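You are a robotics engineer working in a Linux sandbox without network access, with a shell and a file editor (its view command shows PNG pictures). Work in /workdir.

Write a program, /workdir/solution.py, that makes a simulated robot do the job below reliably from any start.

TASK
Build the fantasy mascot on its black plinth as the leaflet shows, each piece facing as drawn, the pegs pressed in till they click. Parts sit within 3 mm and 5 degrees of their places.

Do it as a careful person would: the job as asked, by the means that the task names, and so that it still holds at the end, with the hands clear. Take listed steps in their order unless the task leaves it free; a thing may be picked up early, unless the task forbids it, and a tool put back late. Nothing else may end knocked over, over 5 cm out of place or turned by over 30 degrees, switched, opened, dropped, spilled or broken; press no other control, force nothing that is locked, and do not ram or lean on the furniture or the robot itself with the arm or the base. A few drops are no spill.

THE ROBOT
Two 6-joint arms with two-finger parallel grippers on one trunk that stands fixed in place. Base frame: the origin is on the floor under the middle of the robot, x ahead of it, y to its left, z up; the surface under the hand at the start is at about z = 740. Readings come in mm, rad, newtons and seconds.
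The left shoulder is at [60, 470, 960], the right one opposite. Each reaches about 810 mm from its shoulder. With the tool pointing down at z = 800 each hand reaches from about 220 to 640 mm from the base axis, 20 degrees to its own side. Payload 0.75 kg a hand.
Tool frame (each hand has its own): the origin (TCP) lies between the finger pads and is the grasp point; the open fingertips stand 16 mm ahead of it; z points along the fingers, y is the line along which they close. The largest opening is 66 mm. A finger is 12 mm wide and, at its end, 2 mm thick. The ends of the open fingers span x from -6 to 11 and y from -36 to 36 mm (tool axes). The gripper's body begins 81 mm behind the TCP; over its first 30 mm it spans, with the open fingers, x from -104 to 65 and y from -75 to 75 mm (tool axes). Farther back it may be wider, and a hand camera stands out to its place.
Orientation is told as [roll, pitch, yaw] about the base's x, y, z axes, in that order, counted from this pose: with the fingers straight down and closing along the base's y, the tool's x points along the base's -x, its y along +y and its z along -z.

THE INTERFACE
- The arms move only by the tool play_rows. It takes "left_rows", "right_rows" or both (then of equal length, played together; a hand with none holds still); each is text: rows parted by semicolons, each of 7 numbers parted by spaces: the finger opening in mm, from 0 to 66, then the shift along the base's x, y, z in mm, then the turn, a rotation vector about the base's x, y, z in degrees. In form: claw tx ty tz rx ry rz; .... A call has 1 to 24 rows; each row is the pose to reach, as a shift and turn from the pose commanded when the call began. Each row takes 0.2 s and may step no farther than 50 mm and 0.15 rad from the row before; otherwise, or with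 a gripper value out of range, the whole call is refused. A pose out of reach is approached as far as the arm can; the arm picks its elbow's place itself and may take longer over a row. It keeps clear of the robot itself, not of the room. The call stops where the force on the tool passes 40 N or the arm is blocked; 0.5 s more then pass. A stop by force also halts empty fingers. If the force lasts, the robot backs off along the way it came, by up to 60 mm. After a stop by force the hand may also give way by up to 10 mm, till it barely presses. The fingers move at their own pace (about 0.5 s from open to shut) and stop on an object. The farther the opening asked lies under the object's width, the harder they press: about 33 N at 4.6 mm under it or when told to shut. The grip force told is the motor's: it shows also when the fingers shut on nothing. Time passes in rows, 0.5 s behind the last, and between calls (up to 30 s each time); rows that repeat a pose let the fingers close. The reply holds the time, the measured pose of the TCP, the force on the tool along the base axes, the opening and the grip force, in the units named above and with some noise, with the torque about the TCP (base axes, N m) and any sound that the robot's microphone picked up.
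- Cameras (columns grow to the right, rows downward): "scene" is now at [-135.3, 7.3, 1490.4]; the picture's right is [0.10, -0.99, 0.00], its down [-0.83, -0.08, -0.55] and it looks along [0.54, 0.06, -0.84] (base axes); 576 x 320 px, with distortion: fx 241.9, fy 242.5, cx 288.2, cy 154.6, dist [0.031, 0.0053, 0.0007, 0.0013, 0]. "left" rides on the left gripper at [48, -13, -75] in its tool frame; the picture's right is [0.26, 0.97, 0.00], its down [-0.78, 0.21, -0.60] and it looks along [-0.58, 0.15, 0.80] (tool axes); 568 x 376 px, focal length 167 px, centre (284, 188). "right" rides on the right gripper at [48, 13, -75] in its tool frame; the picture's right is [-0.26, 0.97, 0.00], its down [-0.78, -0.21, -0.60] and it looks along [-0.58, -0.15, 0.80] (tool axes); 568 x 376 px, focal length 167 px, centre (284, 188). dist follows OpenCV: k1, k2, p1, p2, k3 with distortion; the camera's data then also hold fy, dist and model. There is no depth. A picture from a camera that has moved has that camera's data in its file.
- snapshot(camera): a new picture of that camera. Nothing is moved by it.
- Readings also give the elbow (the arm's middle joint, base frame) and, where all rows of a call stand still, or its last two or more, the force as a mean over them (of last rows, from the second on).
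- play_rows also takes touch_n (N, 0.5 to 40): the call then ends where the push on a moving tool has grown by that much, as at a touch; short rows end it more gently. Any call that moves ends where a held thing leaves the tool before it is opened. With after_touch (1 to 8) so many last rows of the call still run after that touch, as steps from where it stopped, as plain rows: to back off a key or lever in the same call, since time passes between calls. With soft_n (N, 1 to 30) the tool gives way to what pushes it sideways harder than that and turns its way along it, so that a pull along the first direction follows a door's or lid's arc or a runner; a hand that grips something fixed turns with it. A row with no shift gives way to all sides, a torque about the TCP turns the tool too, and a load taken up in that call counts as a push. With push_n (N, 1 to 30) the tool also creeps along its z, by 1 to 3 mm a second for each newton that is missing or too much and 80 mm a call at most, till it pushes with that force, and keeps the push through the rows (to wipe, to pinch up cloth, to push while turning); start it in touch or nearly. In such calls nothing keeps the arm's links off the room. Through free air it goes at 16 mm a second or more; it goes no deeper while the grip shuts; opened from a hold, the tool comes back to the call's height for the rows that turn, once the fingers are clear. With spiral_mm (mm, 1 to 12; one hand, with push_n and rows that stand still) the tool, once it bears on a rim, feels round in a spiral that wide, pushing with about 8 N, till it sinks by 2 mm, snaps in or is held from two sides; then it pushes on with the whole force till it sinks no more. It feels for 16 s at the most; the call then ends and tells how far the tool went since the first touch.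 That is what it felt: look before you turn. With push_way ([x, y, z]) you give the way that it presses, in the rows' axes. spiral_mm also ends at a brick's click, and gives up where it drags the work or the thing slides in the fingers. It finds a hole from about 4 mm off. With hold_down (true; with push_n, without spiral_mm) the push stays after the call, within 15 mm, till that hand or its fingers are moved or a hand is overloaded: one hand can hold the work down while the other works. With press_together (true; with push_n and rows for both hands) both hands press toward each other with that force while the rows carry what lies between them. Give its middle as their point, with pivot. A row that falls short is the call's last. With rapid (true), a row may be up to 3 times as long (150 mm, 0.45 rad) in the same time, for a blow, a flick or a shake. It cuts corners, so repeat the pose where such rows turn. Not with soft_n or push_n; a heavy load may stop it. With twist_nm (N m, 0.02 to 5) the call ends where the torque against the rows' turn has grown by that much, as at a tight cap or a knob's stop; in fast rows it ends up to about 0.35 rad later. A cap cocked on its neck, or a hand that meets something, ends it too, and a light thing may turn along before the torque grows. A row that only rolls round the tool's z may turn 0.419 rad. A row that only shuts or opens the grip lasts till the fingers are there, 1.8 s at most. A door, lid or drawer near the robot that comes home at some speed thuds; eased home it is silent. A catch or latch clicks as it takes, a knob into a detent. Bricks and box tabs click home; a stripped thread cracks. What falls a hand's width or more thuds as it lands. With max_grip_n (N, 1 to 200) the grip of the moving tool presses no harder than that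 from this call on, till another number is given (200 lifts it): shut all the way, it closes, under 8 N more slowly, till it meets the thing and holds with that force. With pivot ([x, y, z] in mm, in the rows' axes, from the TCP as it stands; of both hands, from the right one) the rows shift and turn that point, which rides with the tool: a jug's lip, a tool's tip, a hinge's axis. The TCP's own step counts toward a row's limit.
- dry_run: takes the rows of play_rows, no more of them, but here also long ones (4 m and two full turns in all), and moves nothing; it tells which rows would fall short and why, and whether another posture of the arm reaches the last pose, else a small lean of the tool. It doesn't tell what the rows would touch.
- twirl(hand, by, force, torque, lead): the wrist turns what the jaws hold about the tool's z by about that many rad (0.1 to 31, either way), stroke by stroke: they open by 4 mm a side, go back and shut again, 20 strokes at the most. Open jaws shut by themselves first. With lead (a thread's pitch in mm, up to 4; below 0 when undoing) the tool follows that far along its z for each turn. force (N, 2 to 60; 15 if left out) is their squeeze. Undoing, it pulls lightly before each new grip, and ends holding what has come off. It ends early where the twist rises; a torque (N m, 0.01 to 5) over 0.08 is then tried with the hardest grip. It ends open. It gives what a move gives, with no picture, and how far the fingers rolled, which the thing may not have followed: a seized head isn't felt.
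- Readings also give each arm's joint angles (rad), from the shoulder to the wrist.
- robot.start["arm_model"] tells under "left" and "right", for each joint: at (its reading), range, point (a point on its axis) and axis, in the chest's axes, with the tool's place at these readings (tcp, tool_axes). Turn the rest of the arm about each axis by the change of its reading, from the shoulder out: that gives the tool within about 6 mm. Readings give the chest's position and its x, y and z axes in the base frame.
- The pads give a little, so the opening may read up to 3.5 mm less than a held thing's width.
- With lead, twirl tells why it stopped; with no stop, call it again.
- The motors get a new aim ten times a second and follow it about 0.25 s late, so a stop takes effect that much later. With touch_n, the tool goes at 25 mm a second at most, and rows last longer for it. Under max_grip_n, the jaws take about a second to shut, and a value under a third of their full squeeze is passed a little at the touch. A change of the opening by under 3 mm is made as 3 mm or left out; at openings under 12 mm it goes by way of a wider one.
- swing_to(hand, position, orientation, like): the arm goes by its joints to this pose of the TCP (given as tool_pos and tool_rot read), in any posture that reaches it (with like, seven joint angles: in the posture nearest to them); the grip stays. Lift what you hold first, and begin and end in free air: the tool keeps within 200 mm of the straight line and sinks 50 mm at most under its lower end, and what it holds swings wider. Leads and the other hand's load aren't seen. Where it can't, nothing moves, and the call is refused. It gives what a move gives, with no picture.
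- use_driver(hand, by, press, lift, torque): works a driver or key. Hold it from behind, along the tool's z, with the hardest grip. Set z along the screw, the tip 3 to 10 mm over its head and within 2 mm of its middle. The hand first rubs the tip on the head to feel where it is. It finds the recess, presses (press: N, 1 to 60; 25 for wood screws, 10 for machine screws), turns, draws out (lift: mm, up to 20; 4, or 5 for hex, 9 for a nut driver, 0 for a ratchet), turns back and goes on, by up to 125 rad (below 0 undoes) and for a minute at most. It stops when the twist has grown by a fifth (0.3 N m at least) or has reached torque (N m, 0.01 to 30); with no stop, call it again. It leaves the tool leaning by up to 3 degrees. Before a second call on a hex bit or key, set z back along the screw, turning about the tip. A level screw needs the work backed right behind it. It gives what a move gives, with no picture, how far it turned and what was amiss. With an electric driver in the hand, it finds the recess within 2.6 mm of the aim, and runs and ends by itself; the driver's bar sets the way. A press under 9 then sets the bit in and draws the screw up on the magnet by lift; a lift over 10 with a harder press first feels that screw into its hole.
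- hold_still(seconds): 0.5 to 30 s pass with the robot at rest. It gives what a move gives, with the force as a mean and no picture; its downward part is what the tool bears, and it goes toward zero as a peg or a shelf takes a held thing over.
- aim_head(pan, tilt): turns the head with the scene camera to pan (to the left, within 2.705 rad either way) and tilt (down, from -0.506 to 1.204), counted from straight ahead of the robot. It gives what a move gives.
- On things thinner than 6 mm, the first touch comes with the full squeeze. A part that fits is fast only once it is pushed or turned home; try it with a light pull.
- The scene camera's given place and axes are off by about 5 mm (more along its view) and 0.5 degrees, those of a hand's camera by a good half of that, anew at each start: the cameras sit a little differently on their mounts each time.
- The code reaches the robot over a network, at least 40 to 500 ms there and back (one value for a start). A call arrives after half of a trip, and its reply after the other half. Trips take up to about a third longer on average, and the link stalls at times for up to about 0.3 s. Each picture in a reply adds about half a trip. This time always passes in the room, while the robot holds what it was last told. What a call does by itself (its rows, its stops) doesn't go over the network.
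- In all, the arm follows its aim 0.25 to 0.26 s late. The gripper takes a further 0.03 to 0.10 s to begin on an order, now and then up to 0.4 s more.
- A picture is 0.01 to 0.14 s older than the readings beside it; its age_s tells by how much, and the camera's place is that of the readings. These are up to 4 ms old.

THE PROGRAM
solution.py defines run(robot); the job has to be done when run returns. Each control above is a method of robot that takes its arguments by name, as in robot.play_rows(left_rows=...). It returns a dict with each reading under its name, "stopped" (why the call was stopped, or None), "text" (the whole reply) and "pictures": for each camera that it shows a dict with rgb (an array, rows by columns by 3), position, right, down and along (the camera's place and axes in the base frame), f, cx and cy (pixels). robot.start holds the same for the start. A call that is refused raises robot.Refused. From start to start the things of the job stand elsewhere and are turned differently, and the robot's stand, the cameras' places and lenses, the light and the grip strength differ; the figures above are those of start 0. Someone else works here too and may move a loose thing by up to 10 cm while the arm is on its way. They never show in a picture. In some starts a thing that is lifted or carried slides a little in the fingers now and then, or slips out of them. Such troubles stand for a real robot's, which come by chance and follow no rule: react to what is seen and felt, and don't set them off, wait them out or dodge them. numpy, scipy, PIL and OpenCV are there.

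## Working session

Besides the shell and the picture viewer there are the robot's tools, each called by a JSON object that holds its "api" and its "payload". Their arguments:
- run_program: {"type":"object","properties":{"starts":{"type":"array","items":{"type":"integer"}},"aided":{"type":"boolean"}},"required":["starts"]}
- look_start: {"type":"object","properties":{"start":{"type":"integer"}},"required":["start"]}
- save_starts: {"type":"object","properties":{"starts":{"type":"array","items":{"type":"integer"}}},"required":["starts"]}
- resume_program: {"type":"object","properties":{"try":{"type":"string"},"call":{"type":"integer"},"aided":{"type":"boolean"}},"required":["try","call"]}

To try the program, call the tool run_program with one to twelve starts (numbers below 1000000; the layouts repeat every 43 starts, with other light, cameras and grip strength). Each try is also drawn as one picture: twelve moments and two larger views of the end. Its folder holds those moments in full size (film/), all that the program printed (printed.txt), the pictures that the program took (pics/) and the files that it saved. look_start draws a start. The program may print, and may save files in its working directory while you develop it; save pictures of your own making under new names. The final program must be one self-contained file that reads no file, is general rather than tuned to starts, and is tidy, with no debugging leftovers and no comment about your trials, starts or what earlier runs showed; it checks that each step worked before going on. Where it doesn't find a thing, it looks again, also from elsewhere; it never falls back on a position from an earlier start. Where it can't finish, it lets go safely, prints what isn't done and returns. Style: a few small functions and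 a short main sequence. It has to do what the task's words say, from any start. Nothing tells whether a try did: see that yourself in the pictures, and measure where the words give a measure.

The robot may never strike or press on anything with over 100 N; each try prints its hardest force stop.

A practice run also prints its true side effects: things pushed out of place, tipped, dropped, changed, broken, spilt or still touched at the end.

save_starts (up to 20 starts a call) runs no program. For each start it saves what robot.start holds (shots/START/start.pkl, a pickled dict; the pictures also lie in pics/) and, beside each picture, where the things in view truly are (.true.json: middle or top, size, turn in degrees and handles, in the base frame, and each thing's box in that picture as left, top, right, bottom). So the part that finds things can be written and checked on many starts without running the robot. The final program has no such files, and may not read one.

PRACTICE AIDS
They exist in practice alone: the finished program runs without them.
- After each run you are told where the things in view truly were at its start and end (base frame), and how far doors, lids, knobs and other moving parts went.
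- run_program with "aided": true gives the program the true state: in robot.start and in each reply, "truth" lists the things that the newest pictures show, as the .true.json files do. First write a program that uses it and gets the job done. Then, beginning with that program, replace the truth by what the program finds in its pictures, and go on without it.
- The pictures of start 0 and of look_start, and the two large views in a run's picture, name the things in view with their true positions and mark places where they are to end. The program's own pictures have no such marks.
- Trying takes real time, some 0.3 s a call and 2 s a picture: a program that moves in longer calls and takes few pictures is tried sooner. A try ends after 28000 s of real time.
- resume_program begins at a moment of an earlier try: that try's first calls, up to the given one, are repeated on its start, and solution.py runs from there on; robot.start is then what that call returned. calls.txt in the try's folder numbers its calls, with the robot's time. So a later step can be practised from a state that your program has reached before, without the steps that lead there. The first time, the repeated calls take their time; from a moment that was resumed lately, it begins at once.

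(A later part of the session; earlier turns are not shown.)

```bash
cd /workdir; cat src/m_search.py src/l_survey.py
```

```text
# ---------------------------------------------------------------- finding the pieces

PAINTS = ('purple', 'pink', 'yellow', 'orange', 'teal', 'green', 'red', 'blue')
STOCK = {'front leg': 2, 'hind leg': 2, 'spine': 5}
# Ground colour, size of its patch and kinds, in the order of the search.
SORTS = (('teal', 30, ['body']), ('green', 18, ['head']), ('pink', 18, ['left wing', 'right wing']),
         ('yellow', 14, ['neck']), ('orange', 14, ['hind leg']), ('pink', 14, ['tail']), ('purple', 14, ['front leg']),
         ('orange', 10, ['flame']), ('yellow', 8, ['spine']), ('blue', 10, ['left ear', 'right ear']),
         ('red', 10, ['left horn', 'right horn']))


def lacking(world, kind):
    return STOCK.get(kind, 1) - sum(thing.kind == kind for thing in world.things)


def tint(colours):
    """Colours without their brightness."""
    colours = np.asarray(colours, np.float32)
    return colours / (colours.sum(-1, keepdims=True) + 20)


class Mask:
    """What a view shows of coloured things that are not yet accounted for."""

    def __init__(self, view):
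        world = view.world
        self.view, self.front = view, view.front(world.things)
        self.open = self.front.copy()
        for thing in world.things[1:]:
            self.account_for(thing)
        painted = [box((-98, -70), (-17, 17), [0]), box((-70, -27), (-32, 32), [0]), box((16, 59), (-32, 32), [0])]
        eye = apply(inv(world.plinth.T), view.C[:3, 3])
        painted += [box([np.sign(eye[0]) * 105], (-57, 57), (2, -24))] * int(abs(eye[0]) > 105)
        painted += [box((-107, 107), [np.sign(eye[1]) * 55], (2, -24))] * int(abs(eye[1]) > 55)
        for corners in [apply(world.plinth.T, area) for area in painted] + [leaflet_corners(world.leaflet)]:
            view.fill(self.open, corners, 0)
        image = view.level(1)
        mask = vivid(blur(image, .6))
        self.paint = shrink(grow(mask, 5), 5)
        self.paint[mask > 0] = norm(tint(image[mask > 0])[:, None] - tint([COLOUR[p] for p in PAINTS])).argmin(1) + 2

    def account_for(self, thing):
        depth = np.full_like(self.front, 1e4)
        self.view.cover(depth, thing)
        self.open[depth < 1e4] = 0
        np.minimum(self.front, depth, out=self.front)

    def shows(self, points):
        """Which points lie in the open, and the paint that shows there: 0 for none, 1 for a dull one."""
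        uv, depth = self.view.project(points)
        h, w = self.open.shape
        u, v = np.moveaxis(np.clip(uv.round(), 0, [w - 1, h - 1]).astype(int), -1, 0)
        return (depth > 30) & (u % (w - 1) > 0) & (v % (h - 1) > 0) & (self.open[v, u] > depth - 3), self.paint[v, u]

    def maps(self):
        """The distance from the patches with its slope, and their tints."""
        patches, mask = np.minimum(self.paint, 1), (self.paint > 1).astype(np.float32)
        outside, inside = (cv2.distanceTransform(m, cv2.DIST_L2, 3) for m in (1 - patches, patches))
        gap = blur(outside - inside + patches - .5, .8)
        tints = tint(blur(self.view.level(1) * mask[..., None], 2) / (blur(mask, 2)[..., None] + .01))
        return np.dstack([gap, *np.gradient(gap)[::-1]]).astype(np.float32), tints


def paint_shares(masks, points):
    """For points in the room, how well the views agree that they are coloured, and on which paint."""
    hits = np.zeros((len(points), len(PAINTS) + 2), np.float32)
    for mask in masks:
        rays = mask.view.C[:3, 3] - points
        i = np.flatnonzero(norm(rays) < np.minimum(420, 2 * rays[:, 2]))
        seen, paint = mask.shows(points[i])
        hits[i[seen], paint[seen]] += 1
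    looks = hits.sum(1) + .3
    return (looks > 2) * (1 - (hits[:, 0] + .3) / looks), hits[:, 2:] / looks[:, None]


def find_clutter(world, masks):
    """Points that are coloured in nearly all views and that have support."""
    points, grid = [], table_grid(3., TABLE)
    heights = np.min([(grid @ planes[:, :3].T + planes[:, 3]).max(-1) for planes in world.blocks()], 0)
    support, decks = heights > 5, heights < 5
    for z in range(745, 860, 7):
        grid[..., 2] = z
        tested = support | decks if DECK < z < DECK + 15 else support & (~decks | (z > DECK))
        solid = np.zeros(grid.shape[:2], np.uint8)
        solid[tested] = paint_shares(masks, grid[tested])[0] > .6
        points.append(grid[solid > 0])
        support = support if z < 750 else grow(solid, 7) > 0
    return np.vstack(points)


def densest(points, shares, size):
    """The middle of the strongest patch of about a size among weighted points, and its strength."""
    if not shares.any():
        return None, 0
    picks = points[RANDOM.choice(len(points), 150, p=shares / shares.sum())]
    for _ in range(3):
        pull = np.exp(-cdist(picks, points[shares > 0], 'sqeuclidean') / (2 * size ** 2)) * shares[shares > 0]
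        picks = pull @ points[shares > 0] / (pull.sum(1, keepdims=True) + 1e-9)
    return picks[pull.sum(1).argmax()], pull.sum(1).max()


@lru_cache
def sketch(kind):
    """A few rings of points round a piece's middle, their normals and their mean tints."""
    part = part_of(kind)
    grid = skin(part, np.linspace(0, 1, 28)[:, None], np.linspace(0, part['repeats'], 25)[None] - part['repeats'] / 48)
    points, normals = (a.reshape(27, 24, 3)[[0, 3, 6, 9, 13, 17, 20, 23, 26], ::2].reshape(-1, 3) for a in facets(grid))
    fine, _, colours = cloud(kind, 1.5)
    near = cKDTree(fine).query(points, 40)[1]
    coloured = vivid(colours[None])[0][near][..., None]
    tints = tint((colours[near] * coloured).sum(1) / (coloured.sum(1) + .01))
    return (points - middle_of(kind)).astype(np.float32), unit(normals).astype(np.float32), tints


@lru_cache
def hull_of(kind):
    points = cloud(kind, 4.)[0] - middle_of(kind)
    return points[ConvexHull(points).vertices]


@lru_cache
def rest_attitudes(kind):
    """Orientations in which a piece can lie or stand."""
    faces = ConvexHull(hull_of(kind)).equations
    ups = [UP]
    for down in faces[np.argsort(-faces[:, 3]), :3]:
        if len(ups) < 6 and max(np.array(ups) @ -down) < .8:
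            ups.append(-down)
    lying = [Rotation.align_vectors([UP], [up])[0].as_matrix() for up in ups]
    return (spin(2, np.arange(16) * np.pi / 8)[:, None] @ np.array(lying)).reshape(-1, 3, 3)


def trace(kind, masks, maps, R, p, level):
    """How badly poses of a piece's middle match the coloured patches, and steps toward a better match."""
    points, normals, tints = sketch(kind)
    arms, normals = (a @ np.swapaxes(R, 1, 2).astype(np.float32) for a in (points, normals))
    costs, rows = 0, []
    for mask, (gaps, colours) in zip(masks, maps):
        C = mask.view.C.astype(np.float32)
        rays = arms + (p - C[:3, 3])[:, None].astype(np.float32)
        X = rays @ C[:3, :3]
        facing = ((rays * normals).sum(2) < 0).reshape(-1, 9, 12)
        rim = (facing & ~(np.roll(facing, 1, 2) & np.roll(facing, -1, 2))).reshape(X.shape[:2])
        depth = np.maximum(X[..., 2:], 5)
        uv = (X[..., :2] / depth * mask.view.f + mask.view.centre - .5).astype(np.float32)
        gap, front, colour = (cv2.remap(a, uv, None, cv2.INTER_LINEAR) for a in (gaps, mask.open, colours))
        seen, slope, gap = front > X[..., 2] - 3, gap[..., 1:], gap[..., 0] * depth[..., 0] / mask.view.f
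        gap = np.where(gap > 0, gap, np.minimum(gap + .7, 0) * rim)
        off = np.minimum(((colour - tints) ** 2).sum(2) * 120, 6) * facing.reshape(gap.shape)
        costs += np.where(seen, np.clip(gap, -4, 7) ** 2 + off, 6).mean(1) / len(masks)
        slope = np.dstack([slope, -(slope * X[..., :2] / depth).sum(2)]) @ C[:3, :3].T
        trust = seen * (rim | (gap > 0)) / np.sqrt(1 + (gap / np.where(gap > 0, 6, 3)) ** 2)
        rows.append(np.dstack([slope, np.cross(arms, slope), gap]) * trust[..., None])
    rows = np.concatenate(rows, 1).astype(np.float32)
    H = np.swapaxes(rows, 1, 2) @ rows
    damping = weight(.5, 1 / length_of(kind)) + np.diag([0, 0, 0, 1e9, 1e9, 0]) * level
    return costs, -np.linalg.solve(H[:, :6, :6] + damping, H[:, :6, 6:])[..., 0]


def guesses(kind, masks, maps, place, level):
    """Poses of a piece near a place that match the patches; with level, only poses of rest."""
    R = rest_attitudes(kind) if level else np.r_[rest_attitudes(kind), Rotation.random(70, RANDOM).as_matrix()]
    p = place + RANDOM.normal(size=(len(R), 3)) * length_of(kind) * .04
    for breadth in (100, 100, 50, 30, 20, 12, 4) if level else (170, 170, 100, 70, 50, 40, 30, 25, 20, 8):
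        lowest = p[:, 2] + (R[:, 2] @ hull_of(kind).T).min(1)
        p[:, 2] += np.clip(lowest, TABLE - 2, DECK + 2) - lowest
        costs, steps = trace(kind, masks, maps, R, p, level)
        order, best = np.argsort(costs), []
        while len(order) and len(best) < breadth:
            best.append(order[0])
            order = order[(R[order] * R[order[0]]).sum((1, 2)) < 1 + 2 * np.cos(.35)]
        R, p = turn(1.3 * steps[best, 3:]) @ R[best], p[best] + 1.3 * steps[best, :3]
    return pose(R, p - R @ middle_of(kind))[costs[best] < min(1.5 * costs.min() + 1.5, 8)]


def best_views(masks, place, count):
    """The masks that show a place best: unhidden, near and from different sides; and how near each one is worth."""
    around = place + box((-20, 0, 20), (-20, 0, 20), (4, 14))
    rays = place - np.array([mask.view.C[:3, 3] for mask in masks])
    worth = np.array([mask.shows(around)[0].mean() ** 2 for mask in masks]) / norm(rays)
    chosen = {}
    while len(chosen) < count and worth.max() > 4e-4:
        chosen[masks[worth.argmax()]] = 1 / worth.max()
        worth = worth * np.minimum(norm(unit(rays) - unit(rays[worth.argmax()])) * 2.5, 1)
    return chosen


def stands_out(thing, masks):
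    """Whether a piece rests on something and covers patches that nothing else accounts for."""
    points = apply(thing.T, sketch(thing.kind)[0] * .85 + middle_of(thing.kind))
    shares = [np.mean(np.logical_and(*mask.shows(points))) for mask in masks]
    thing.shares = np.round(shares, 2)  # DEV
    return TABLE - 6 < thing.points(4.)[:, 2].min() < DECK + 5 and max(shares) > .6


def twin(thing):
    """The mirrored kind of piece, lying as nearly as it can like this one."""
    side, name = thing.kind.split()
    flat = np.linalg.svd(sketch(thing.kind)[0], full_matrices=False)[2][2]
    mirror = pose(np.eye(3) - 2 * np.outer(flat, flat), 2 * flat * (flat @ middle_of(thing.kind)))
    return Thing(('left ' if side == 'right' else 'right ') + name, thing.T @ mirror @ np.diag([1, -1, 1, 1]))


def identify(kinds, masks, place):
    """The piece of one of these kinds that best explains the patch at a place; None if none does."""
    views, fronts, maps = zip(*[(mask.view, mask.front, mask.maps()) for mask in masks])
    things = [Thing(kind, T) for kind in kinds for level in (True, False)
              for T in guesses(kind, masks, maps, place, level)]
    grain = 1 + length_of(kinds[0]) / 80
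    for grains, kept in (([1.2] * 3, 3), ([1.2, 1, .8], 1), ([1.2, 1.2, 1, 1, .8, .8], 1)):
        misfits = np.array([fit([[thing]], views, [(10, .3)], grain * np.array(grains), (1.8, .006), fronts).misfit[0]
                            + (not stands_out(thing, masks)) for thing in things])
        say('   ', place.round(), [(things[i].kind, round(float(misfits[i]), 2)) for i in np.argsort(misfits)[:3]]) if kept == 1 else 0  # DEV
        things = [things[i] for i in np.argsort(misfits)[:kept] if misfits[i] < min(.85, misfits.min() + .25)]
        if len(things) == 1 and len(kinds) == 2 and len(grains) == 3:
            things.append(twin(things[0]))
    return things[0] if things and misfits.min() < .4 else None


def look_closely(world, masks, place, size, count=3):
    """Takes pictures of a place till there are enough near ones, and returns the best masks of it."""
    near = 125 + 2.5 * size
    for _ in range(count):
        good = [mask for mask, worth in best_views(masks, place, count).items() if worth < 1.25 * near]
        if len(good) < count and world.robot:
            sights = [unit(place - mask.view.C[:3, 3]) for mask in good]
            view = look_at(world, world.arms, place, (near - 25, near), sights)
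            masks += [Mask(view)] if view else []
    return list(best_views(masks, place, 4))


def take_stock(world, views):
    """Finds the pieces that the world lacks, the large ones first."""
    masks = [Mask(view) for view in views]
    world.clutter = find_clutter(world, masks)
    for paint, size, kinds in 2 * SORTS:
        tried = [np.zeros(3)]
        while any(lacking(world, kind) for kind in kinds) and len(tried) < 4 + STOCK.get(kinds[0], len(kinds)):
            solid, shares = paint_shares(masks, world.clutter)
            world.clutter, shares = world.clutter[solid > .5], shares[solid > .5, PAINTS.index(paint)]
            place, strength = densest(world.clutter, shares * (cdist(world.clutter, tried).min(1) > 1.5 * size), size)
            if strength < 2:
                break
            tried.append(place)
            chosen = look_closely(world, masks, place, size)
            say(paint, round(strength, 1), np.round(list(best_views(masks, place, 4).values())))  # DEV
            thing = chosen and identify([kind for kind in kinds if lacking(world, kind)], chosen, place)
            if thing:
                world.things.append(thing)
                world.widen(thing.middle[None])
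                world.clutter = world.clutter[cKDTree(thing.points()).query(world.clutter)[0] > 6]
                for mask in masks:
                    mask.account_for(thing)
    if len(world.things) > len(SEATS):
        world.clutter = world.clutter[:0]
# ---------------------------------------------------------------- getting to know the room


def overview(world):
    """Finds the plinth and the leaflet with the head's camera."""
    for arm in world.arms:
        arm.resync()
    for pan, tilt in ((0, .75), (.15, .85), (-.15, .65)):
        with suppress(Stopped):
            follow({arm: np.array([arm.q, home(arm)]) for arm in world.arms})
        world.call('aim_head', pan=pan, tilt=tilt)
        view = snapshot(world, 'scene')
        (plinth, plinth_score), (leaflet, leaflet_score) = find_plinth([view]), find_leaflet([view])
        if min(plinth_score, leaflet_score) > .7:
            world.things, world.leaflet = [Thing('plinth', plinth)], leaflet
            return
    raise Trouble('the plinth or the leaflet is not to be seen')


def calibrate_arms(world):
    """Each hand looks at the plinth from postures that differ as much as they can."""
    sightings = []
    for arm in world.arms:
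        visited = [arm.q]
        for _ in range(12):
            count = sum(s.view.arm is arm for s in sightings)
            if count == 7:
                break
            q, _ = viewpoints(Obstacles(world), arm, world.plinth.T[:3, 3], (230, 330) if count < 2 else (200, 300), .8)
            q = q[(placed(arm.pose_at(q), hand_balls(66.))[..., 2].min(1) > 885) & (np.abs(q[:, [3, 5]]).max(1) < 2.2)]
            news = np.min([norm((q - old) * [3, 3, 3, 1, 1.5, .6]) for old in visited], 0)
            visited.append(q[np.argmax(news - .08 * effort(q, arm.q))])
            with suppress(Trouble):
                travel(world, arm, visited[-1])
            view = snapshot(world, arm.name)
            known = world.plinth.T
            world.plinth.T = find_plinth([view], known)[0]
            found = sighting(view, world.plinth, (7, 7, 7, 7, 3.5, 3.5, 1, 1))
            world.plinth.T = known
            if found:
                sightings.append(found)
                errors = calibrate(world, sightings)
        else:
            raise Trouble('the %s hand could not be calibrated' % arm.name)
        with suppress(Trouble):
            travel(world, arm, home(arm))
    say('calibration', errors.round(1), [(arm.offset, arm.mount) for arm in world.arms], world.plinth.T)  # DEV
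    return sightings


def sweep(world, spread=0):
    """Pictures of the whole table: each hand scans its half, first across and then outward."""
    stations = [(430, y, .25, -np.pi / 2) for y in (560, 465, 380, 300, 220, 130)]
    stations += [(x, y, (x - 220) / 520, 0) for x, y in ((500, 170), (430, 150), (360, 150), (290, 150),
                                                        (290, 420), (370, 420), (450, 420), (520, 420))]
    views = []
    for x, y, tilt, roll in stations + RANDOM.uniform([-1, 0, -.003, -.01], [1, 1, .003, .01], (len(stations), 4)) * spread:
        ways = {}
        for arm in world.arms:
            obstacles = Obstacles(world, [arm.load])
            R = spin(1, -tilt) @ DOWN @ spin(2, roll * arm.side)
            q = arm.joints_for(pose(R, [[x - .3 * up, y * arm.side, 910 + up] for up in (0, 40, 80, 130)]))
            q = q[slack(q) > 0]
            q = q[obstacles.room(arm, q) > 20]
            way = route(obstacles, arm, q[0]) if len(q) else None
            if way is not None:
                ways[arm] = way
        if ways:
            with suppress(Stopped):
                follow(ways)
            views += [snapshot(world, arm.name) for arm in ways]
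    return views
```

```bash
cd /workdir; cat src/s_main.py; cat dev.py
```

```text
# ---------------------------------------------------------------- the job


class Job:
    """A seat that is being filled: the piece for it, the grasps tried so far and the clicks heard before."""

    def __init__(self, world, seat):
        self.seat, self.thing, self.tried, self.clicks = seat, None, [], world.clicks
        self.picks = self.presses = self.mishaps = 0


def search(world):
    """Sweeps the table, from other places each time, till no piece is lacking."""
    for spread in (10, 40, 60):
        if len(world.things) <= len(SEATS):
            take_stock(world, sweep(world, spread))


def survey(world):
    overview(world)
    sightings = calibrate_arms(world)
    views = sweep(world)
    world.leaflet, world.racks = find_leaflet(views, world.leaflet)[0], find_racks(views)
    world.widen(np.vstack(world.decks()))
    take_stock(world, views + [sighting.view for sighting in sightings])
    search(world)


def hardest(world, seats):
    """The seat that suffers most if the others are filled before it."""
    def drawback(seat, others):
        obstacles = Obstacles(world, coming=[Thing(other.kind, goal_of(world, other)) for other in others if other is not seat])
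        return min(seatable(obstacles, arm, seat.kind, grasps_of(seat.kind), goal_of(world, seat), 100).cost.min(initial=50)
                   for arm in world.arms)
    return seats[0] if len(seats) == 1 else max(seats, key=lambda seat: drawback(seat, seats) - drawback(seat, []))


def loose_of(world, kind):
    return [thing for thing in world.things if thing.kind == kind and not thing.seated]


def fetch(world, job):
    """Picks up a piece for a seat, after making it easier to get at if need be. Returns the arm that holds it."""
    kind, goal = job.seat.kind, goal_of(world, job.seat)
    for count in range(5):
        job.thing, loose = None, loose_of(world, kind)
        if not loose:
            raise Trouble('no %s is to be found' % kind)
        plans = [(*plan, thing) for thing in loose for plan in plan_picks(world, thing, goal, job.tried)]
        _, arm, grasp, hand_overs, thing = min(plans, key=lambda plan: plan[0], default=(0, None, None, 0, loose[0]))
        burden = np.inf if not plans else 2 * job.picks + liftable(
            Obstacles(world, [thing]), arm, thing, grasp._replace(cost=np.zeros(1)), 1).cost.sum()
        cost, job.thing, deed = best_move(world, thing) if burden > 6 and count < 4 else (np.inf, thing, None)
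        say('BURDEN', burden, cost, describe(thing), deed and (deed.func.__name__, deed.args[1].name, job.thing.kind)) if burden > 6 else 0  # DEV
        if cost + 2 >= burden:
            break
        deed()
        job.picks = 0
    if not plans:
        raise Trouble('no hand can get at the %s' % kind)
    say('PLAN', kind, job.seat.place, arm.name, hand_overs, 'burden %.1f' % burden, tell(grasp), describe(thing))  # DEV
    job.thing, job.picks, job.mishaps = thing, job.picks + 1, 0
    job.tried.append(grasp.G[0])
    pick(world, thing, arm, grasp)
    return arm


def place(world, job):
    """Brings a piece to its seat, puts it in and presses."""
    arm = bring(world, holder_of(world) or fetch(world, job), goal_of(world, job.seat), job.tried)
    insert(world, arm, job.seat)
    if world.clicks == job.clicks:
        job.tried.append(inv(arm.grip))
        press_held(world, arm, job.seat)
    release(world, arm)


def press_again(world, job):
    spots, job.presses = SPOTS.get(job.seat.kind), job.presses + 1
    if spots:
        poke(world, job.thing, job.seat, spots[(job.presses - 1) % len(spots)])
    else:
        press_anew(world, job.thing, job.seat, job.tried)


def stands_in_seat(world, job):
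    """Whether pictures show the piece in its seat."""
    thing, seat, last, views = job.thing, job.seat, job.thing.T, both_views(world)
    thing.T = goal_of(world, seat)
    seen = measure(world, thing, hosts_of(world, seat), views) or sight_joint(world, thing, seat, views, world.arms)
    say('SEAT', seat.kind, 'clicks', world.clicks - job.clicks, seen, change(goal_of(world, seat), thing.T), (inv(host_of(world, seat).T) @ thing.T)[:3, 3].round(1), 'to plinth', change(world.plinth.T, thing.T))  # DEV
    thing.seated = seen and entered(thing, goal_of(world, seat))
    if not seen:
        thing.T = last
    return thing.seated


def find_mascot(world):
    """Measures anew where the mascot stands."""
    anchor = [thing for thing in assembly(world) if is_level(thing)][-1]
    views = views_of(world, anchor.middle, (190, 260))
    if not match_host(world, anchor, views):
        before, world.plinth.T = world.plinth.T, find_plinth(views, world.plinth.T)[0]
        move_mascot(world, [world.plinth], before)
        if not match_host(world, anchor, views):
            moved, world.plinth.T = world.plinth.T, before
            move_mascot(world, [world.plinth], moved)


def recover(world, job):
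    """Takes the hands out of the way and finds out how things stand."""
    thing, job.mishaps = job.thing, job.mishaps + 1
    near = thing and norm(thing.middle - apply(goal_of(world, job.seat), middle_of(thing.kind))) < 60
    clear_hands(world, job.mishaps < 2 and thing and thing.kind == job.seat.kind)
    if near:
        thing.seated = False
        find_mascot(world)
    if thing in world.things and not holder_of(world) and not (near and stands_in_seat(world, job)):
        job.thing = None
        find_again(world, thing)
    if lacking(world, job.seat.kind):
        search(world)


def pressed_home(world, job):
    """Whether a piece that stands in its seat needs no more pressing."""
    return world.clicks > job.clicks or job.seat.kind == 'body'


def fill(world, seat):
    """Fills a seat; after a mishap it goes on from how things stand. Tells whether the piece is pressed home."""
    job = Job(world, seat)
    for _ in range(12):
        try:
            if not (job.thing and job.thing.seated):
                place(world, job)
            elif pressed_home(world, job) or job.presses > 3:
                return pressed_home(world, job)
            else:
                press_again(world, job)
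            if not stands_in_seat(world, job):
                raise Trouble('the %s is not in its seat' % seat.kind)
        except (Trouble, ValueError):
            trouble_dump(world, sys.exc_info()[1])  # DEV
            with suppress(Trouble, ValueError):
                recover(world, job)
            if not job.thing and not loose_of(world, seat.kind):
                raise Trouble('no %s is to be found' % seat.kind) from None
    raise Trouble('the %s could not be fitted' % seat.kind)


def build(world):
    """Follows the leaflet step by step."""
    for step in STEPS:
        seats = list(step)
        while seats:
            seat = hardest(world, seats)
            seats.remove(seat)
            if not fill(world, seat):
                print('Not done: the %s stands in its seat, but no click was heard.' % seat.kind)


def run(robot):
    world = World(robot)
    try:
        survey(world)
        clear_site(world)
        build(world)
    except Trouble as trouble:
        fitted = sum(thing.seated for thing in world.things)
        print('Not done: %s, so only %d of the %d pieces are fitted.' % (trouble, fitted, len(SEATS)))
    if world.things:
        clear_hands(world)
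import glob,pickle,sys,time,os
for _f in sorted(glob.glob(os.environ.get('SRC','/workdir/src')+'/[a-y]_*.py')): exec(compile(open(_f).read(),_f,'exec'))
def show(im,f='a'): cv2.imwrite(f'/workdir/v/{f}.png',np.ascontiguousarray(np.clip(im,0,255).astype(np.uint8)[...,::-1]))
def sheet(ims,n):
    ims=list(ims); ims+=[ims[0]*0]*(-len(ims)%n); return np.vstack([np.hstack(ims[i:i+n]) for i in range(0,len(ims),n)])
def crop(im,c,r,out):
    s=out/(2*r); M=np.array([[s,0,out/2-s*c[0]],[0,s,out/2-s*c[1]]]); return cv2.warpAffine(im,M,(out,out),flags=cv2.INTER_CUBIC)
np.set_printoptions(precision=3,suppress=True,linewidth=170)
LOG=[];MOVES=[];VIEWS=[]
def say(*a):
    with open('say.txt','a') as f: print('[%.0f %.0f]'%(CLOCK[0],time.process_time()),*a,file=f)
CLOCK=[0,0]
def note_move(arm,way,still): MOVES.append((arm.name,np.array(way),arm.aim,arm.q,arm.offset,arm.trim,still,arm.load and arm.load.kind,CLOCK[0]))
_snapshot=snapshot
def snapshot(world,name):
    v=_snapshot(world,name);v.call=CLOCK[1];VIEWS.append(v);del VIEWS[:-40];return v
class Spy:
    def __init__(s,r): s.r=r;s.start=r.start;s.Refused=r.Refused
    def __getattr__(s,n):
        def call(**k):
            o=getattr(s.r,n)(**k);CLOCK[1]+=1
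            if 't' in o: CLOCK[0]=o['t']
            odd=[l for l in o.get('text','').split('\n') if l and not l.startswith(('t:','left_','right_','chest','stops so far','head pan','left joints','right joints'))]
            odd=[l for l in odd if n!='snapshot' or 'heard' in l]
            if odd and n!='dry_run': say('   TEXT',CLOCK[1],n,odd)
            return o
        return call
def dump(obj,name):
    w=obj[0];r=w.robot;w.robot=None
    import io
    class P(pickle.Pickler):
        def persistent_id(s,o): return o.__name__ if isinstance(o,type) and globals().get(o.__name__) is o and o.__module__==__name__ else None
    with open(name,'wb') as f: P(f).dump(obj)
    w.robot=r
class OldS(tuple):
    def __new__(c,*a): return Sighting(a[0],*a[-2:])
class OldG(tuple):
    def __new__(c,*a): return Grasps(*(a+(0*a[0][:,0,:3],))[:6])
def undump(name):
    class U(pickle.Unpickler):
        def persistent_load(s,n): return {'Sighting':OldS,'Grasps':OldG}.get(n) or globals()[n]
    o=U(open(name,'rb')).load();w=o[0]
    if not hasattr(w,'extent'):
        w.extent=np.array([[400.,-300],[450,300]]);w.widen(np.vstack(w.decks()+[t.middle for t in w.things]));w.clicks=0
        for a in w.arms: a.world=w
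    for a in w.arms:
        if not hasattr(a,'base'): a.base=pose()
    return o
NAME={'front leg':'front leg','big hind leg':'hind leg','ruffed neck':'neck','curved tail':'tail','tail flame':'flame','back spine':'spine','mascot head':'head','mascot body':'body','mascot plinth':'plinth'}
def describe(t):
    p=cloud(t.kind,2.)[0];c=apply(t.T,(p.min(0)+p.max(0))/2)
    return '%s %s yaw %.0f tilt %.0f low %.1f'%(t.kind,c.round(1),np.degrees(np.arctan2(t.T[1,0],t.T[0,0])),np.degrees(np.arccos(np.clip(t.T[2,2],-1,1))),t.points()[:,2].min())
def overlay(v,t,size=200,pad=1.):
    v.hook=lambda L:(L['image'],L['expected']*(.5+.5*L['free'][...,None]));o=compare(v,v.front([t]),cloud(t.kind,v.step(t,.6)),inv(v.C)@t.T,1,t.kind!='plinth');v.hook=None
    if o is None: return [np.zeros((size,size,3),np.uint8)]*2
    h,w=o[0].shape[:2];return [crop(np.clip(a*1.3,0,255).astype(np.uint8),(w/2,h/2),max(h,w)/2*pad,size) for a in o[:2]]
def change(A,B):
    d=step_of(inv(A)@B);return '%s mm %s deg'%(d[:3].round(1),np.degrees(d[3:]).round(1))
def ncalls(run): return int([l for l in open(f'/workdir/runs/{run}/calls.txt') if l.strip()][-1].split()[0].strip(':.'))
def revive(path,robot):
    w=undump(path)[0];w.robot=Spy(robot)
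    for a in w.arms: a.astray=False;a.note(robot.start)
    return w
def shots(views,things,name,size=260):
    ims=[]
    for v in views:
        ims.append(cv2.resize(v.image,(size*568//376,size)))
        for t in things: ims+=overlay(v,t,size)
    n=len(ims)//len(views);im=np.vstack([np.hstack(ims[i:i+n]) for i in range(0,len(ims),n)]);cv2.imwrite(name+'.png',np.ascontiguousarray(im[...,::-1]))
def topmap(w,s=1.):
    im=np.full((int(560*s),int(1300*s),3),200,np.uint8)
    P=lambda p:np.stack([(650-p[...,1])*s,(720-p[...,0])*s],-1).astype(np.int32)
    for d in w.decks(): cv2.fillConvexPoly(im,P(d),(150,130,100))
    cv2.polylines(im,[P(leaflet_corners(w.leaflet)[[0,1,5,4]])],True,(0,0,0))
    pts=np.vstack([t.points(1.) for t in w.things]);col=np.vstack([cloud(t.kind,1.)[2] for t in w.things]);o=np.argsort(pts[:,2])
    u=P(pts[o]);ok=(u>=0).all(1)&(u<im.shape[1::-1]).all(1);im[u[ok,1],u[ok,0]]=col[o][ok]
    u=P(w.clutter);ok=(u>=0).all(1)&(u<im.shape[1::-1]).all(1);im[u[ok,1],u[ok,0]]=(255,0,0)
    return im
def tell(g): return 'cost %.1f at %s z %s y %s w %.0f p %.0f wedge %.2f'%(g.cost[0],apply(g.G[0],np.array([4,0,10.])).round(0),g.G[0,:3,2].round(2),g.G[0,:3,1].round(2),g.width[0],g.passage[0],g.wedge[0])
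def report(w,thing,seat,missing):
    hosts=hosts_of(w,seat);keep=[t.T for t in [thing]+hosts]
    r=fit([[thing],hosts],both_views(w),[(2,.05),(2,.01)],(1.4,1,1,.7,.7))
    say('SEATED' if missing>=0 else 'NO SNAP %d'%missing,seat.kind,r.misfit,r.pixels,change(goal_of(w,seat),thing.T),(inv(hosts[0].T)@thing.T)[:3,3].round(1))
    for t,T in zip([thing]+hosts,keep): t.T=T
def underside(w,arm):
    t=arm.load;n=3000
    R=spin(2,RANDOM.uniform(-3.2,3.2,n))@turn(RANDOM.normal(size=(n,3))*(.3 if t.kind in('body','head') else 1))@arm.tool[:3,:3]
    T=pose(R,[400,60*arm.side,1040]);q=joints_for(arm.side,T);down=-(T@arm.grip)[:,:3,2]
    best=q[np.argmax(np.minimum(slack(q),.2)*10+down@[0,-arm.side*.8,0])]
    make_room(w,arm,best);travel(w,arm,best,still=True);o=arm.other;old=[];out=[]
    for k in range(4):
        q,sight=viewpoints(Obstacles(w,[],[arm]),o,apply(t.T,joint_of(t.kind)),(100,150),-1.3,30000)
        c=-4*sight@t.T[:3,2]+sum(5*np.maximum(.5-norm(sight-s),0) for s in old);i=np.argmin(c);old.append(sight[i])
        travel(w,o,q[i],still=True);V=both_views(w);fit_load(arm,V);out.append((V,t.T))
    dump((w,out),'under_%s.pkl'%t.kind);travel(w,o,home(o))
def trouble_dump(w,e):
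    import traceback
    say('TROUBLE',CLOCK[1],e,[f.name for f in traceback.extract_tb(e.__traceback__)]);dump((w,MOVES[-40:],VIEWS[-14:]),'trouble_%d.pkl'%CLOCK[1])
_fill,_clear_site,_hardest=fill,clear_site,hardest
def hardest(w,seats):
    try: return _hardest(w,seats)
    except StopIteration: return seats[0]
def clear_site(w):
    dump((w,),'survey.pkl');say('FOUND',len(w.things)-1,w.extent.ravel());_clear_site(w)
def fill(w,seat):
    try: return seat.host!='plinth' and not any(t.seated and t.kind==seat.host for t in w.things) or seat.kind=='body' and len(assembly(w))<5 or _fill(w,seat)
    except Trouble as e: say('GAVE UP',e);print(e);clear_hands(w);return True
    finally: dump((w,),'ck%d_%d.pkl'%(len(assembly(w))-1,CLOCK[1]))
def full(robot):
    try: run(Spy(robot))
    finally:
        if VIEWS: dump((VIEWS[-1].world,MOVES,VIEWS),'state.pkl')
def dots(v,things,colour=(0,255,0)):
    im=np.clip(v.level(1)*1.3,0,255).astype(np.uint8).copy()
    for t in things:
        uv,z=v.project(t.points(3.)[::3]);u=uv.round().astype(int);ok=(z>10)&(u>=0).all(1)&(u<im.shape[1::-1]).all(1);im[u[ok,1],u[ok,0]]=colour
    return im
```

```bash
cd /workdir; ./lg 044_start45 0 460 "." 120 200 | cut -c1-200; cat cases.py | head -40
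```

```text
[95 10] calibration [1.1 1.1 2.4 2.5 0.6 2.2 1.9 1.1 1.5 1. 1.8 0.8 1.3 1. ] [(array([-0.004, -0. , 0.007, 0.004, -0.015, -0.067]), array([1.107, -1.05 , 3.931, -0.003, 0.002, 0.002])), (array([0.012,
[136 14] teal 1982.1 [186. 207. 243. 334.]
[136 15] [297. 192. 779.] [('body', 0.06), ('body', 0.06)]
[136 15] [297. 192. 779.] [('body', 0.05)]
[143 16] green 573.0 [144. 167. 207. 260.]
[143 17] [284. 330. 764.] [('head', 0.17), ('head', 0.17)]
[143 17] [284. 330. 764.] [('head', 0.18)]
[162 18] pink 599.2 [168. 173. 232. 303.]
[162 19] [536. -105. 759.] [('right wing', 0.13), ('right wing', 0.13), ('left wing', 0.17)]
[162 20] [536. -105. 759.] [('right wing', 0.12), ('left wing', 0.16)]
[173 20] pink 414.9 [162. 165. 170. 246.]
[173 21] [347. -425. 754.] [('left wing', 0.1), ('left wing', 0.1)]
[173 21] [347. -425. 754.] [('left wing', 0.09)]
[184 22] yellow 229.8 [151. 157. 163. 302.]
[184 22] [610. 307. 757.] [('neck', 0.12), ('neck', 0.12)]
[184 22] [610. 307. 757.] [('neck', 0.12)]
[195 23] orange 180.5 [228. 652. 670. 683.]
[195 24] [570. -27. 755.] [('hind leg', 0.12), ('hind leg', 0.12)]
[195 24] [570. -27. 755.] [('hind leg', 0.12)]
[205 25] orange 178.2 [149. 155. 162. 270.]
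[205 25] [532. 46. 755.] [('hind leg', 0.06), ('hind leg', 0.06), ('hind leg', 0.06)]
[205 25] [532. 46. 755.] [('hind leg', 0.06)]
[216 26] pink 134.1 [139. 141. 149. 264.]
[216 26] [516. 419. 752.] [('tail', 0.17), ('tail', 0.17), ('tail', 0.55)]
[216 26] [516. 419. 752.] [('tail', 0.13)]
[224 27] purple 122.1 [219. 293. 300. 332.]
[224 28] [562. 129. 753.] [('front leg', 0.12), ('front leg', 0.13)]
[224 28] [562. 129. 753.] [('front leg', 0.12)]
[238 29] purple 117.8 [141. 147. 159. 248.]
[238 29] [294. 35. 753.] [('front leg', 0.11), ('front leg', 0.11), ('front leg', 0.11)]
[238 29] [294. 35. 753.] [('front leg', 0.09)]
[244 30] orange 80.4 [134. 141. 154. 204.]
[244 31] [265. -79. 752.] [('flame', 0.14), ('flame', 0.15), ('flame', 0.15)]
[244 31] [265. -79. 752.] [('flame', 0.14)]
[254 31] yellow 21.6 [126. 141. 143. 239.]
[254 32] [304. -278. 772.] [('spine', 0.19), ('spine', 0.2), ('spine', 0.2)]
[254 32] [304. -278. 772.] [('spine', 0.16)]
[263 32] yellow 17.8 [136. 144. 144. 228.]
[263 33] [320. -193. 772.] [('spine', 0.16), ('spine', 0.42), ('spine', 0.43)]
[263 33] [320. -193. 772.] [('spine', 0.14)]
[263 33] yellow 15.8 [135. 148. 150. 229.]
[263 33] [293. -323. 772.] [('spine', 0.21), ('spine', 0.21), ('spine', 0.21)]
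[263 33] [293. -323. 772.] [('spine', 0.17)]
[267 34] yellow 15.3 [143. 173. 178. 216.]
[267 34] [284. -363. 772.] [('spine', 0.17), ('spine', 0.18), ('spine', 0.18)]
[267 34] [284. -363. 772.] [('spine', 0.16)]
[267 34] yellow 14.6 [117. 149. 161. 184.]
[267 35] [311. -233. 772.] [('spine', 0.26), ('spine', 0.27), ('spine', 0.29)]
[267 35] [311. -233. 772.] [('spine', 0.18)]
[272 35] blue 35.0 [147. 147. 172. 292.]
[272 36] [258. -157. 751.] [('right ear', 0.16), ('right ear', 0.18), ('left ear', 0.39)]
[272 36] [258. -157. 751.] [('right ear', 0.11), ('left ear', 0.4)]
[281 37] blue 25.8 [178. 186. 502. 583.]
[281 38] [565. -191. 750.] [('left ear', 0.3)]
[281 38] [565. -191. 750.] [('left ear', 0.22)]
[284 38] red 8.4 [137. 173. 177. 327.]
[284 39] [573. -270. 748.] [('right horn', 0.22), ('right horn', 0.23), ('right horn', 0.24)]
[284 39] [573. -270. 748.] [('right horn', 0.12), ('left horn', 0.72)]
[292 40] red 4.0 [733. 761. 1417.]
[292 40] [588. -205. 747.] []
[292 40] [588. -205. 747.] []
[299 41] red 4.9 [569. 733. 1643.]
[299 41] [588. -205. 747.] []
[299 41] [588. -205. 747.] []
[344 44] red 4.7 [1782.]
[344 44] [582. -204. 755.] [('left horn', 0.84), ('left horn', 1.96)]
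[344 44] [582. -204. 755.] [('left horn', 0.97)]
[350 45] red 7.5 [1217.]
[350 45] [582. -204. 755.] []
[350 45] [582. -204. 755.] []
[394 47] red 3.7 [1296. 2125.]
[394 48] [573. -201. 766.] []
[394 48] [573. -201. 766.] []
[401 48] red 3.6 [932. 2320.]
[401 49] [585. -205. 749.] [('left horn', 0.68), ('left horn', 0.78)]
[401 49] [585. -205. 749.] [('left horn', 0.69)]
[408 49] red 5.7 [523. 1406. 2262.]
[408 50] [581. -205. 754.] [('left horn', 0.74), ('left horn', 0.74), ('left horn', 0.8)]
[408 50] [581. -205. 754.] [('left horn', 0.59)]
[414 50] red 2.6 [526. 1393. 2079. 2080.]
[414 51] [570. -203. 771.] [('left horn', 0.63), ('left horn', 0.7), ('left horn', 0.85)]
[414 51] [570. -203. 771.] [('left horn', 1.64)]
[452 52] FOUND 19 [249.719 -436.514 613.088 419.243]
[452 74] pushes left 1358 315 1164 372
[452 89] pushes right 1358 315 1500 671
[452 96] SITE hind leg [563.5 -25.4 747.3] yaw 73 tilt 89 low 737.3 17.896611540109244 4.775124773804133 ('push', 'right', 'hind leg')
from dev import *
cases=[('017_start5','right horn',0),('017_start9','flame',0),('017_start9','right wing',0),('017_start29','right ear',0),('017_start17','left wing',0),('017_start19','hind leg',1),('039_start0','right wing',0)]
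def case(run,kind,i):
    f=f'runs/{run}/survey.pkl'
    if not os.path.exists(f): f=glob.glob(f'runs/{run}/ck_survey*')[0]
    w=undump(f)[0];t=[t for t in w.things if t.kind==kind][i]
    for seat in SEATS:
        if seat.kind==kind: break
        u=[u for u in w.things if u.kind==seat.kind and not u.seated]
        if not u: u=[Thing(seat.kind,None)];w.things+=u;print("missing",seat.kind)
        u[0].T=goal_of(w,seat);u[0].seated=True
    return w,t,seat
def tmap(w,c,r=260,size=500,s=2.):
    im=np.full((700*2,1300*2,3),200,np.uint8)
    P=lambda p:np.stack([(650-p[...,1])*s,(850-p[...,0])*s],-1).astype(np.int32);Q=lambda p:tuple(map(int,P(p)))
    for d in w.decks(): cv2.fillConvexPoly(im,P(d),(150,130,100))
    L=leaflet_corners(w.leaflet);cv2.polylines(im,[P(L[[0,1,5,4]])],True,(0,0,0))
    pts=np.vstack([u.points(.7) for u in w.things]);col=np.vstack([cloud(u.kind,.7)[2] for u in w.things]);o=np.argsort(pts[:,2])
    u=np.clip(P(pts[o]),0,[2597,1397]);im[u[:,1],u[:,0]]=col[o];im[u[:,1]+1,u[:,0]]=col[o];im[u[:,1],u[:,0]+1]=col[o]
    for p in w.clutter: cv2.circle(im,Q(p),2,(255,0,0),-1)
    for side in(1,-1):
        for R in(600,700): cv2.circle(im,Q(np.array([60,470*side])),int(R*s),(0,160,0))
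    return crop(im,P(np.array(c)),r*s,size)
```

```bash
cd /workdir; ./lg 044_start45 2292 2860 "." 120 200 | cut -c1-220
```

```text
[2292 437] measure [0.139 0.261] [2005. 16927.] piece [0.5 0.6 1. ] mm [0.6 0.3 0. ] deg host [0.4 0.5 0.8] mm [0.3 -0. -0.1] deg
[2292 437] SEAT right horn clicks 1 True [0.1 0.2 0.2] mm [0.4 0.4 0.1] deg [5.7 10.2 22.9]
[2292 437] TROUBLE 1171 no left horn is to be found ['fill', 'place', 'fetch']
[2346 440] red 3.7 [562.]
[2346 440] [586. -202. 749.] [('left horn', 0.63), ('left horn', 0.68), ('left horn', 0.85)]
[2346 440] [586. -202. 749.] [('left horn', 1.55)]
[2352 441] red 5.5 [653.]
[2352 441] [586. -204. 749.] [('left horn', 1.6), ('left horn', 1.85)]
[2352 441] [586. -204. 749.] []
[2399 445] red 3.9 [1216.]
[2399 445] [582. -204. 754.] [('left horn', 1.57)]
[2399 445] [582. -204. 754.] []
[2406 446] red 7.7 [557. 1478. 2447.]
[2406 446] [584. -205. 753.] [('left horn', 0.74), ('left horn', 0.75), ('left horn', 0.85)]
[2406 446] [584. -205. 753.] [('left horn', 1.78)]
[2452 450] red 3.1 [1879.]
[2452 450] [583. -205. 751.] [('left horn', 1.8)]
[2452 450] [583. -205. 751.] []
[2458 451] red 2.6 [826. 2022.]
[2458 451] [574. -212. 767.] []
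[2458 451] [574. -212. 767.] []
[2465 452] red 6.5 [707.]
[2465 452] [583. -208. 752.] [('left horn', 0.45), ('left horn', 0.56), ('left horn', 0.88)]
[2465 452] [583. -208. 752.] [('left horn', 1.42)]
[2465 452] GAVE UP no left horn is to be found
[2471 456] PLAN right ear (31.2, 12, 23.8) right 1 burden 1.2 cost 7.3 at [3. 0. -10.] z [-0.97 0. -0.26] y [0. 1. 0.] w 6 p 7 wedge 0.00 right ear [262.6 -159.5 747.1] yaw 139 tilt 101 low 740.9
[2478 456] match right ear [0.111] [1408.] [-1.4 -0.4 0.7] mm [0.2 -0.5 -1.4] deg
[2485 456] at grasp [-1.3 -0.9 1.2] mm [0.4 -0.1 0.1] deg [-0.1 0.2 -1.7]
[2487 456] at grasp [-0.1 0.3 1.1] mm [-0.1 0. 0.1] deg [1.5 2.6 -2.6]
[2488 456] shut right ear 4.8 [5.75]
[2490 456] match right ear [0.128] [2988.] [-1.2 0.5 -0.1] mm [0.4 0.1 0.3] deg
[2490 456] stay inf
[2490 458] options [4.761 4.79 4.814 4.924]
[2504 459] match right ear [0.145] [4147.] [0. -0.1 -0.1] mm [-0.7 -0.7 -0.1] deg
[2513 459] at grasp [0.5 -0.9 1.1] mm [0.1 0.1 0.1] deg [2.8 -1.4 -1.2]
[2514 459] at grasp [0.5 -0.8 1.1] mm [0.1 0.1 0.3] deg [0.8 0.6 -0.3]
[2517 459] shut right ear 14.3 [17.798]
[2520 460] match right ear [0.856] [3756.] [-2.7 -1.1 -2. ] mm [6.7 0.1 5.6] deg
[2520 460] wide match [0.712] [3956. 3926.] [-5.4 -1.1 -2.8] mm [8.3 -2.1 2.3] deg
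[2520 460] stay 0.8198842020084294
[2531 461] watch 250 1.8 [-0.35 0.89 -0.28]
[2536 464] watch 250 2.4 [0.74 0.62 -0.25]
[2547 465] measure [0.239 0.262] [6234. 11257.] piece [-1.2 2.4 -1.2] mm [9.1 -0.5 0.2] deg host [-0.2 -0.4 -0.5] mm [-0. 0.4 -0.2] deg
[2547 465] off [1.42 7.19 25.04] [8.9 -1.1 0.5]
[2551 465] off [0.99 0.84 19.38] [-0.1 0.1 0.4]
[2553 465] off [0.79 -1.32 19.58] [-0.1 -0. -0.3]
[2554 465] off [0.17 1.05 19.71] [0.1 -0.1 0. ]
[2556 465] off [-0.13 0.35 18.19] [0.2 -0. -0.1]
[2558 465] in? True [1. 0.7 10.2] [2.3 0. 6.3]
[2560 465] down [0.242 0.785 4.546] [-0.004 -0.009 0.007]
[2560 466] measure [0.917 0.342] [1519. 7104.] piece [4.1 0.2 0.2] mm [0.2 -0.1 0.4] deg host [-1.3 0.1 0.5] mm [0.2 -0.1 0.4] deg
[2560 466] match right ear [0.945] [1735.] [4.6 0.1 3.1] mm [1.2 -2.3 -1.1] deg
[2560 467] wide match [0.871] [1877. 1517.] [6.1 -1.4 6.2] mm [-22.8 4.3 -6.4] deg
[2560 467] measure [0.917 0.342] [1519. 7104.] piece [4.1 0.2 0.2] mm [0.2 -0.1 0.4] deg host [-1.3 0.1 0.5] mm [0.2 -0.1 0.4] deg
[2560 467] seen [0.324 1.485 4.823] [-0.004 -0.01 0.007]
[2564 467] press 5.0 [-0. -0. 0.] [-0.1 0.4 0.3] [-0.2 1.4 3.7] 2.0
[2565 467] press 9.0 [-0. 0. 0.] [0.2 0.8 0.5] [0.2 0.4 6.3] 2.0
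[2566 467] press 12.0 [-0.2 0. -0.2] [0.3 0.9 0.5] [1.1 1.9 10.5] 2.0
[2567 467] press 14.0 [-0.6 0. -0.2] [0.3 0.8 0.2] [1.6 0.7 11.5] 2.0
[2569 467] press 16.0 [-0.6 0.1 -0.2] [0.3 0.8 0.2] [-1.1 3.2 15.1] 2.0
[2570 467] press 18.0 [-0.5 0.3 -0.4] [0.4 0.9 0.3] [4.2 0.1 17.9] 2.1
[2571 467] press 20.0 [-0.4 0.4 -0.5] [0.5 1. 0.4] [10.1 -2.9 19.4] 2.1
[2572 467] press 22.0 [-0.5 0.4 -0.8] [0.6 1.3 0.6] [1.5 2.3 20.3] 2.1
[2572 467] PRESSED 22.0 of 23 [-0.27 0.01 -1. ] [-0.5 0.4 -0.8] [1.5 2.3 20.3] 0.1 0
[2575 467] TEXT 1377 play_rows ['heard: thud']
[2577 469] measure [1.193 0.251] [1193. 16497.] piece [0.2 0.7 -1.5] mm [-1.1 0.9 1.2] deg host [-0.3 -0.6 0.3] mm [0.5 -0.3 0.2] deg
[2577 469] match right ear [1.163] [1339.] [3.4 1.3 -1.3] mm [-3. -7.5 2.6] deg
[2577 470] wide match [1.014] [2023. 1265.] [4.3 -0.5 -3. ] mm [8.3 -4.8 -10.9] deg
[2577 470] measure [1.193 0.251] [1193. 16497.] piece [0.2 0.7 -1.5] mm [-1.1 0.9 1.2] deg host [-0.3 -0.6 0.3] mm [0.5 -0.3 0.2] deg
[2577 471] watch 250 3.3 [-0.73 -0.64 -0.23]
[2589 472] measure [0.966 0.229] [2735. 20666.] piece [0.6 -2.3 -0. ] mm [2.6 3.3 -0.6] deg host [-0.5 0.2 -0.2] mm [0.4 -0.4 0.2] deg
[2589 472] match right ear [0.966] [2362.] [0.8 -0.3 -0.3] mm [2.1 0.4 4.1] deg
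[2589 473] wide match [0.963] [3542. 3650.] [11.1 -7.9 0.9] mm [0.8 -9.8 8.5] deg
[2589 474] measure [0.966 0.229] [2735. 20666.] piece [0.6 -2.3 -0. ] mm [2.6 3.3 -0.6] deg host [-0.5 0.2 -0.2] mm [0.4 -0.4 0.2] deg
[2589 474] watch 250 2.6 [0.55 -0.24 -0.8 ]
[2600 475] measure [0.994 0.257] [3420. 28308.] piece [-1. 0.8 0.1] mm [0.4 -0.5 3.7] deg host [0.4 -0.1 -0. ] mm [0.2 -0.4 0.1] deg
[2600 475] match right ear [0.959] [3609.] [2.6 -0.6 -0.1] mm [-1.2 -6.5 1.9] deg
[2600 477] wide match [0.909] [3178. 3962.] [4.3 8.8 -2. ] mm [2.8 0. 9.4] deg
[2600 478] measure [0.994 0.257] [3420. 28308.] piece [-1. 0.8 0.1] mm [0.4 -0.5 3.7] deg host [0.4 -0.1 -0. ] mm [0.2 -0.4 0.1] deg
[2600 478] SEAT right ear clicks 0 False [0. 0. -0.] mm [-0. 0. -0.] deg [31.2 12. 23.8]
[2600 478] TROUBLE 1386 the right ear is not in its seat ['fill']
[2624 480] match body [0.14] [12889.] [-0.4 -0.7 2.1] mm [0. -0. 0.5] deg
[2624 480] measure [1.077 0.252] [2268. 5205.] piece [-1.1 0.9 -1. ] mm [0.5 1. 1.3] deg host [1.2 -0.9 -0.4] mm [0.2 -0. -0.1] deg
[2624 480] match right ear [1.081] [2089.] [-0.2 2.8 -2.1] mm [5.6 1.7 4.1] deg
[2624 480] wide match [1.285] [1313. 1524.] [-9.1 14.6 -7. ] mm [8.5 13.2 -2.1] deg
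[2624 481] measure [1.077 0.252] [2268. 5205.] piece [-1.1 0.9 -1. ] mm [0.5 1. 1.3] deg host [1.2 -0.9 -0.4] mm [0.2 -0. -0.1] deg
[2624 481] watch 250 2.7 [0.9 0.42 -0.1 ]
[2633 482] measure [1.016 0.294] [3005. 13745.] piece [-1.5 0.8 -0.2] mm [-0.3 2.6 1.9] deg host [0.9 -0.4 -1.4] mm [0. -0.3 -0.1] deg
[2633 482] match right ear [1.036] [2642.] [-4. 2.6 -0.4] mm [3.3 9.1 0.4] deg
[2633 482] wide match [0.98] [2444. 2001.] [9.3 0.6 2.2] mm [0.5 10.2 11.8] deg
[2633 483] measure [1.016 0.294] [3005. 13745.] piece [-1.5 0.8 -0.2] mm [-0.3 2.6 1.9] deg host [0.9 -0.4 -1.4] mm [0. -0.3 -0.1] deg
[2633 483] watch 172 2.5 [-0.7 0.7 -0.14]
[2641 484] measure [1.031 0.3 ] [4182. 18596.] piece [0. 0.2 1.3] mm [-0. 2.3 -2.9] deg host [0.5 0.3 -0.9] mm [0.2 -0.3 -0.4] deg
[2641 484] match right ear [0.988] [3857.] [-2.1 0.5 1.1] mm [0.5 7.2 -0.3] deg
[2641 485] wide match [0.991] [3315. 3927.] [-10.5 -13.5 0.5] mm [-15.9 7.1 -14.1] deg
[2641 486] measure [1.031 0.3 ] [4182. 18596.] piece [0. 0.2 1.3] mm [-0. 2.3 -2.9] deg host [0.5 0.3 -0.9] mm [0.2 -0.3 -0.4] deg
[2641 486] SEAT right ear clicks 0 False [0. 0. 0.] mm [-0. -0. 0.] deg [31.2 12. 23.8]
[2714 495] blue 3.0 [581. 1659.]
[2714 495] [588. 4. 746.] []
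[2714 495] [588. 4. 746.] []
[2721 496] red 3.5 [719.]
[2721 496] [585. -203. 751.] [('left horn', 0.53), ('left horn', 0.56), ('left horn', 1.57)]
[2721 496] [585. -203. 751.] [('left horn', 0.55)]
[2731 498] blue 2.8 [325. 508. 792. 2131.]
[2731 498] [589. 1. 745.] []
[2731 498] [589. 1. 745.] []
[2739 499] red 4.8 [442. 720. 986. 1175.]
[2739 500] [588. -205. 749.] [('left horn', 0.83), ('left horn', 0.88), ('left horn', 0.89)]
[2739 500] [588. -205. 749.] [('left horn', 1.86)]
[2787 503] blue 2.1 [313. 1447. 1767.]
[2787 504] [567. 13. 760.] [('right ear', 0.79)]
[2787 504] [567. 13. 760.] [('right ear', 1.78)]
[2834 507] red 7.4 [1472.]
[2834 507] [585. -205. 752.] [('left horn', 0.66), ('left horn', 1.45)]
[2834 507] [585. -205. 752.] [('left horn', 0.63)]
[2841 508] red 2.4 [761. 971. 1385.]
[2841 508] [583. -218. 758.] [('left horn', 0.73), ('left horn', 0.76)]
[2841 508] [583. -218. 758.] [('left horn', 0.69)]
[2849 509] red 11.0 [707. 950. 2347. 2455.]
[2849 510] [586. -207. 751.] [('left horn', 0.69), ('left horn', 0.78), ('left horn', 1.74)]
```

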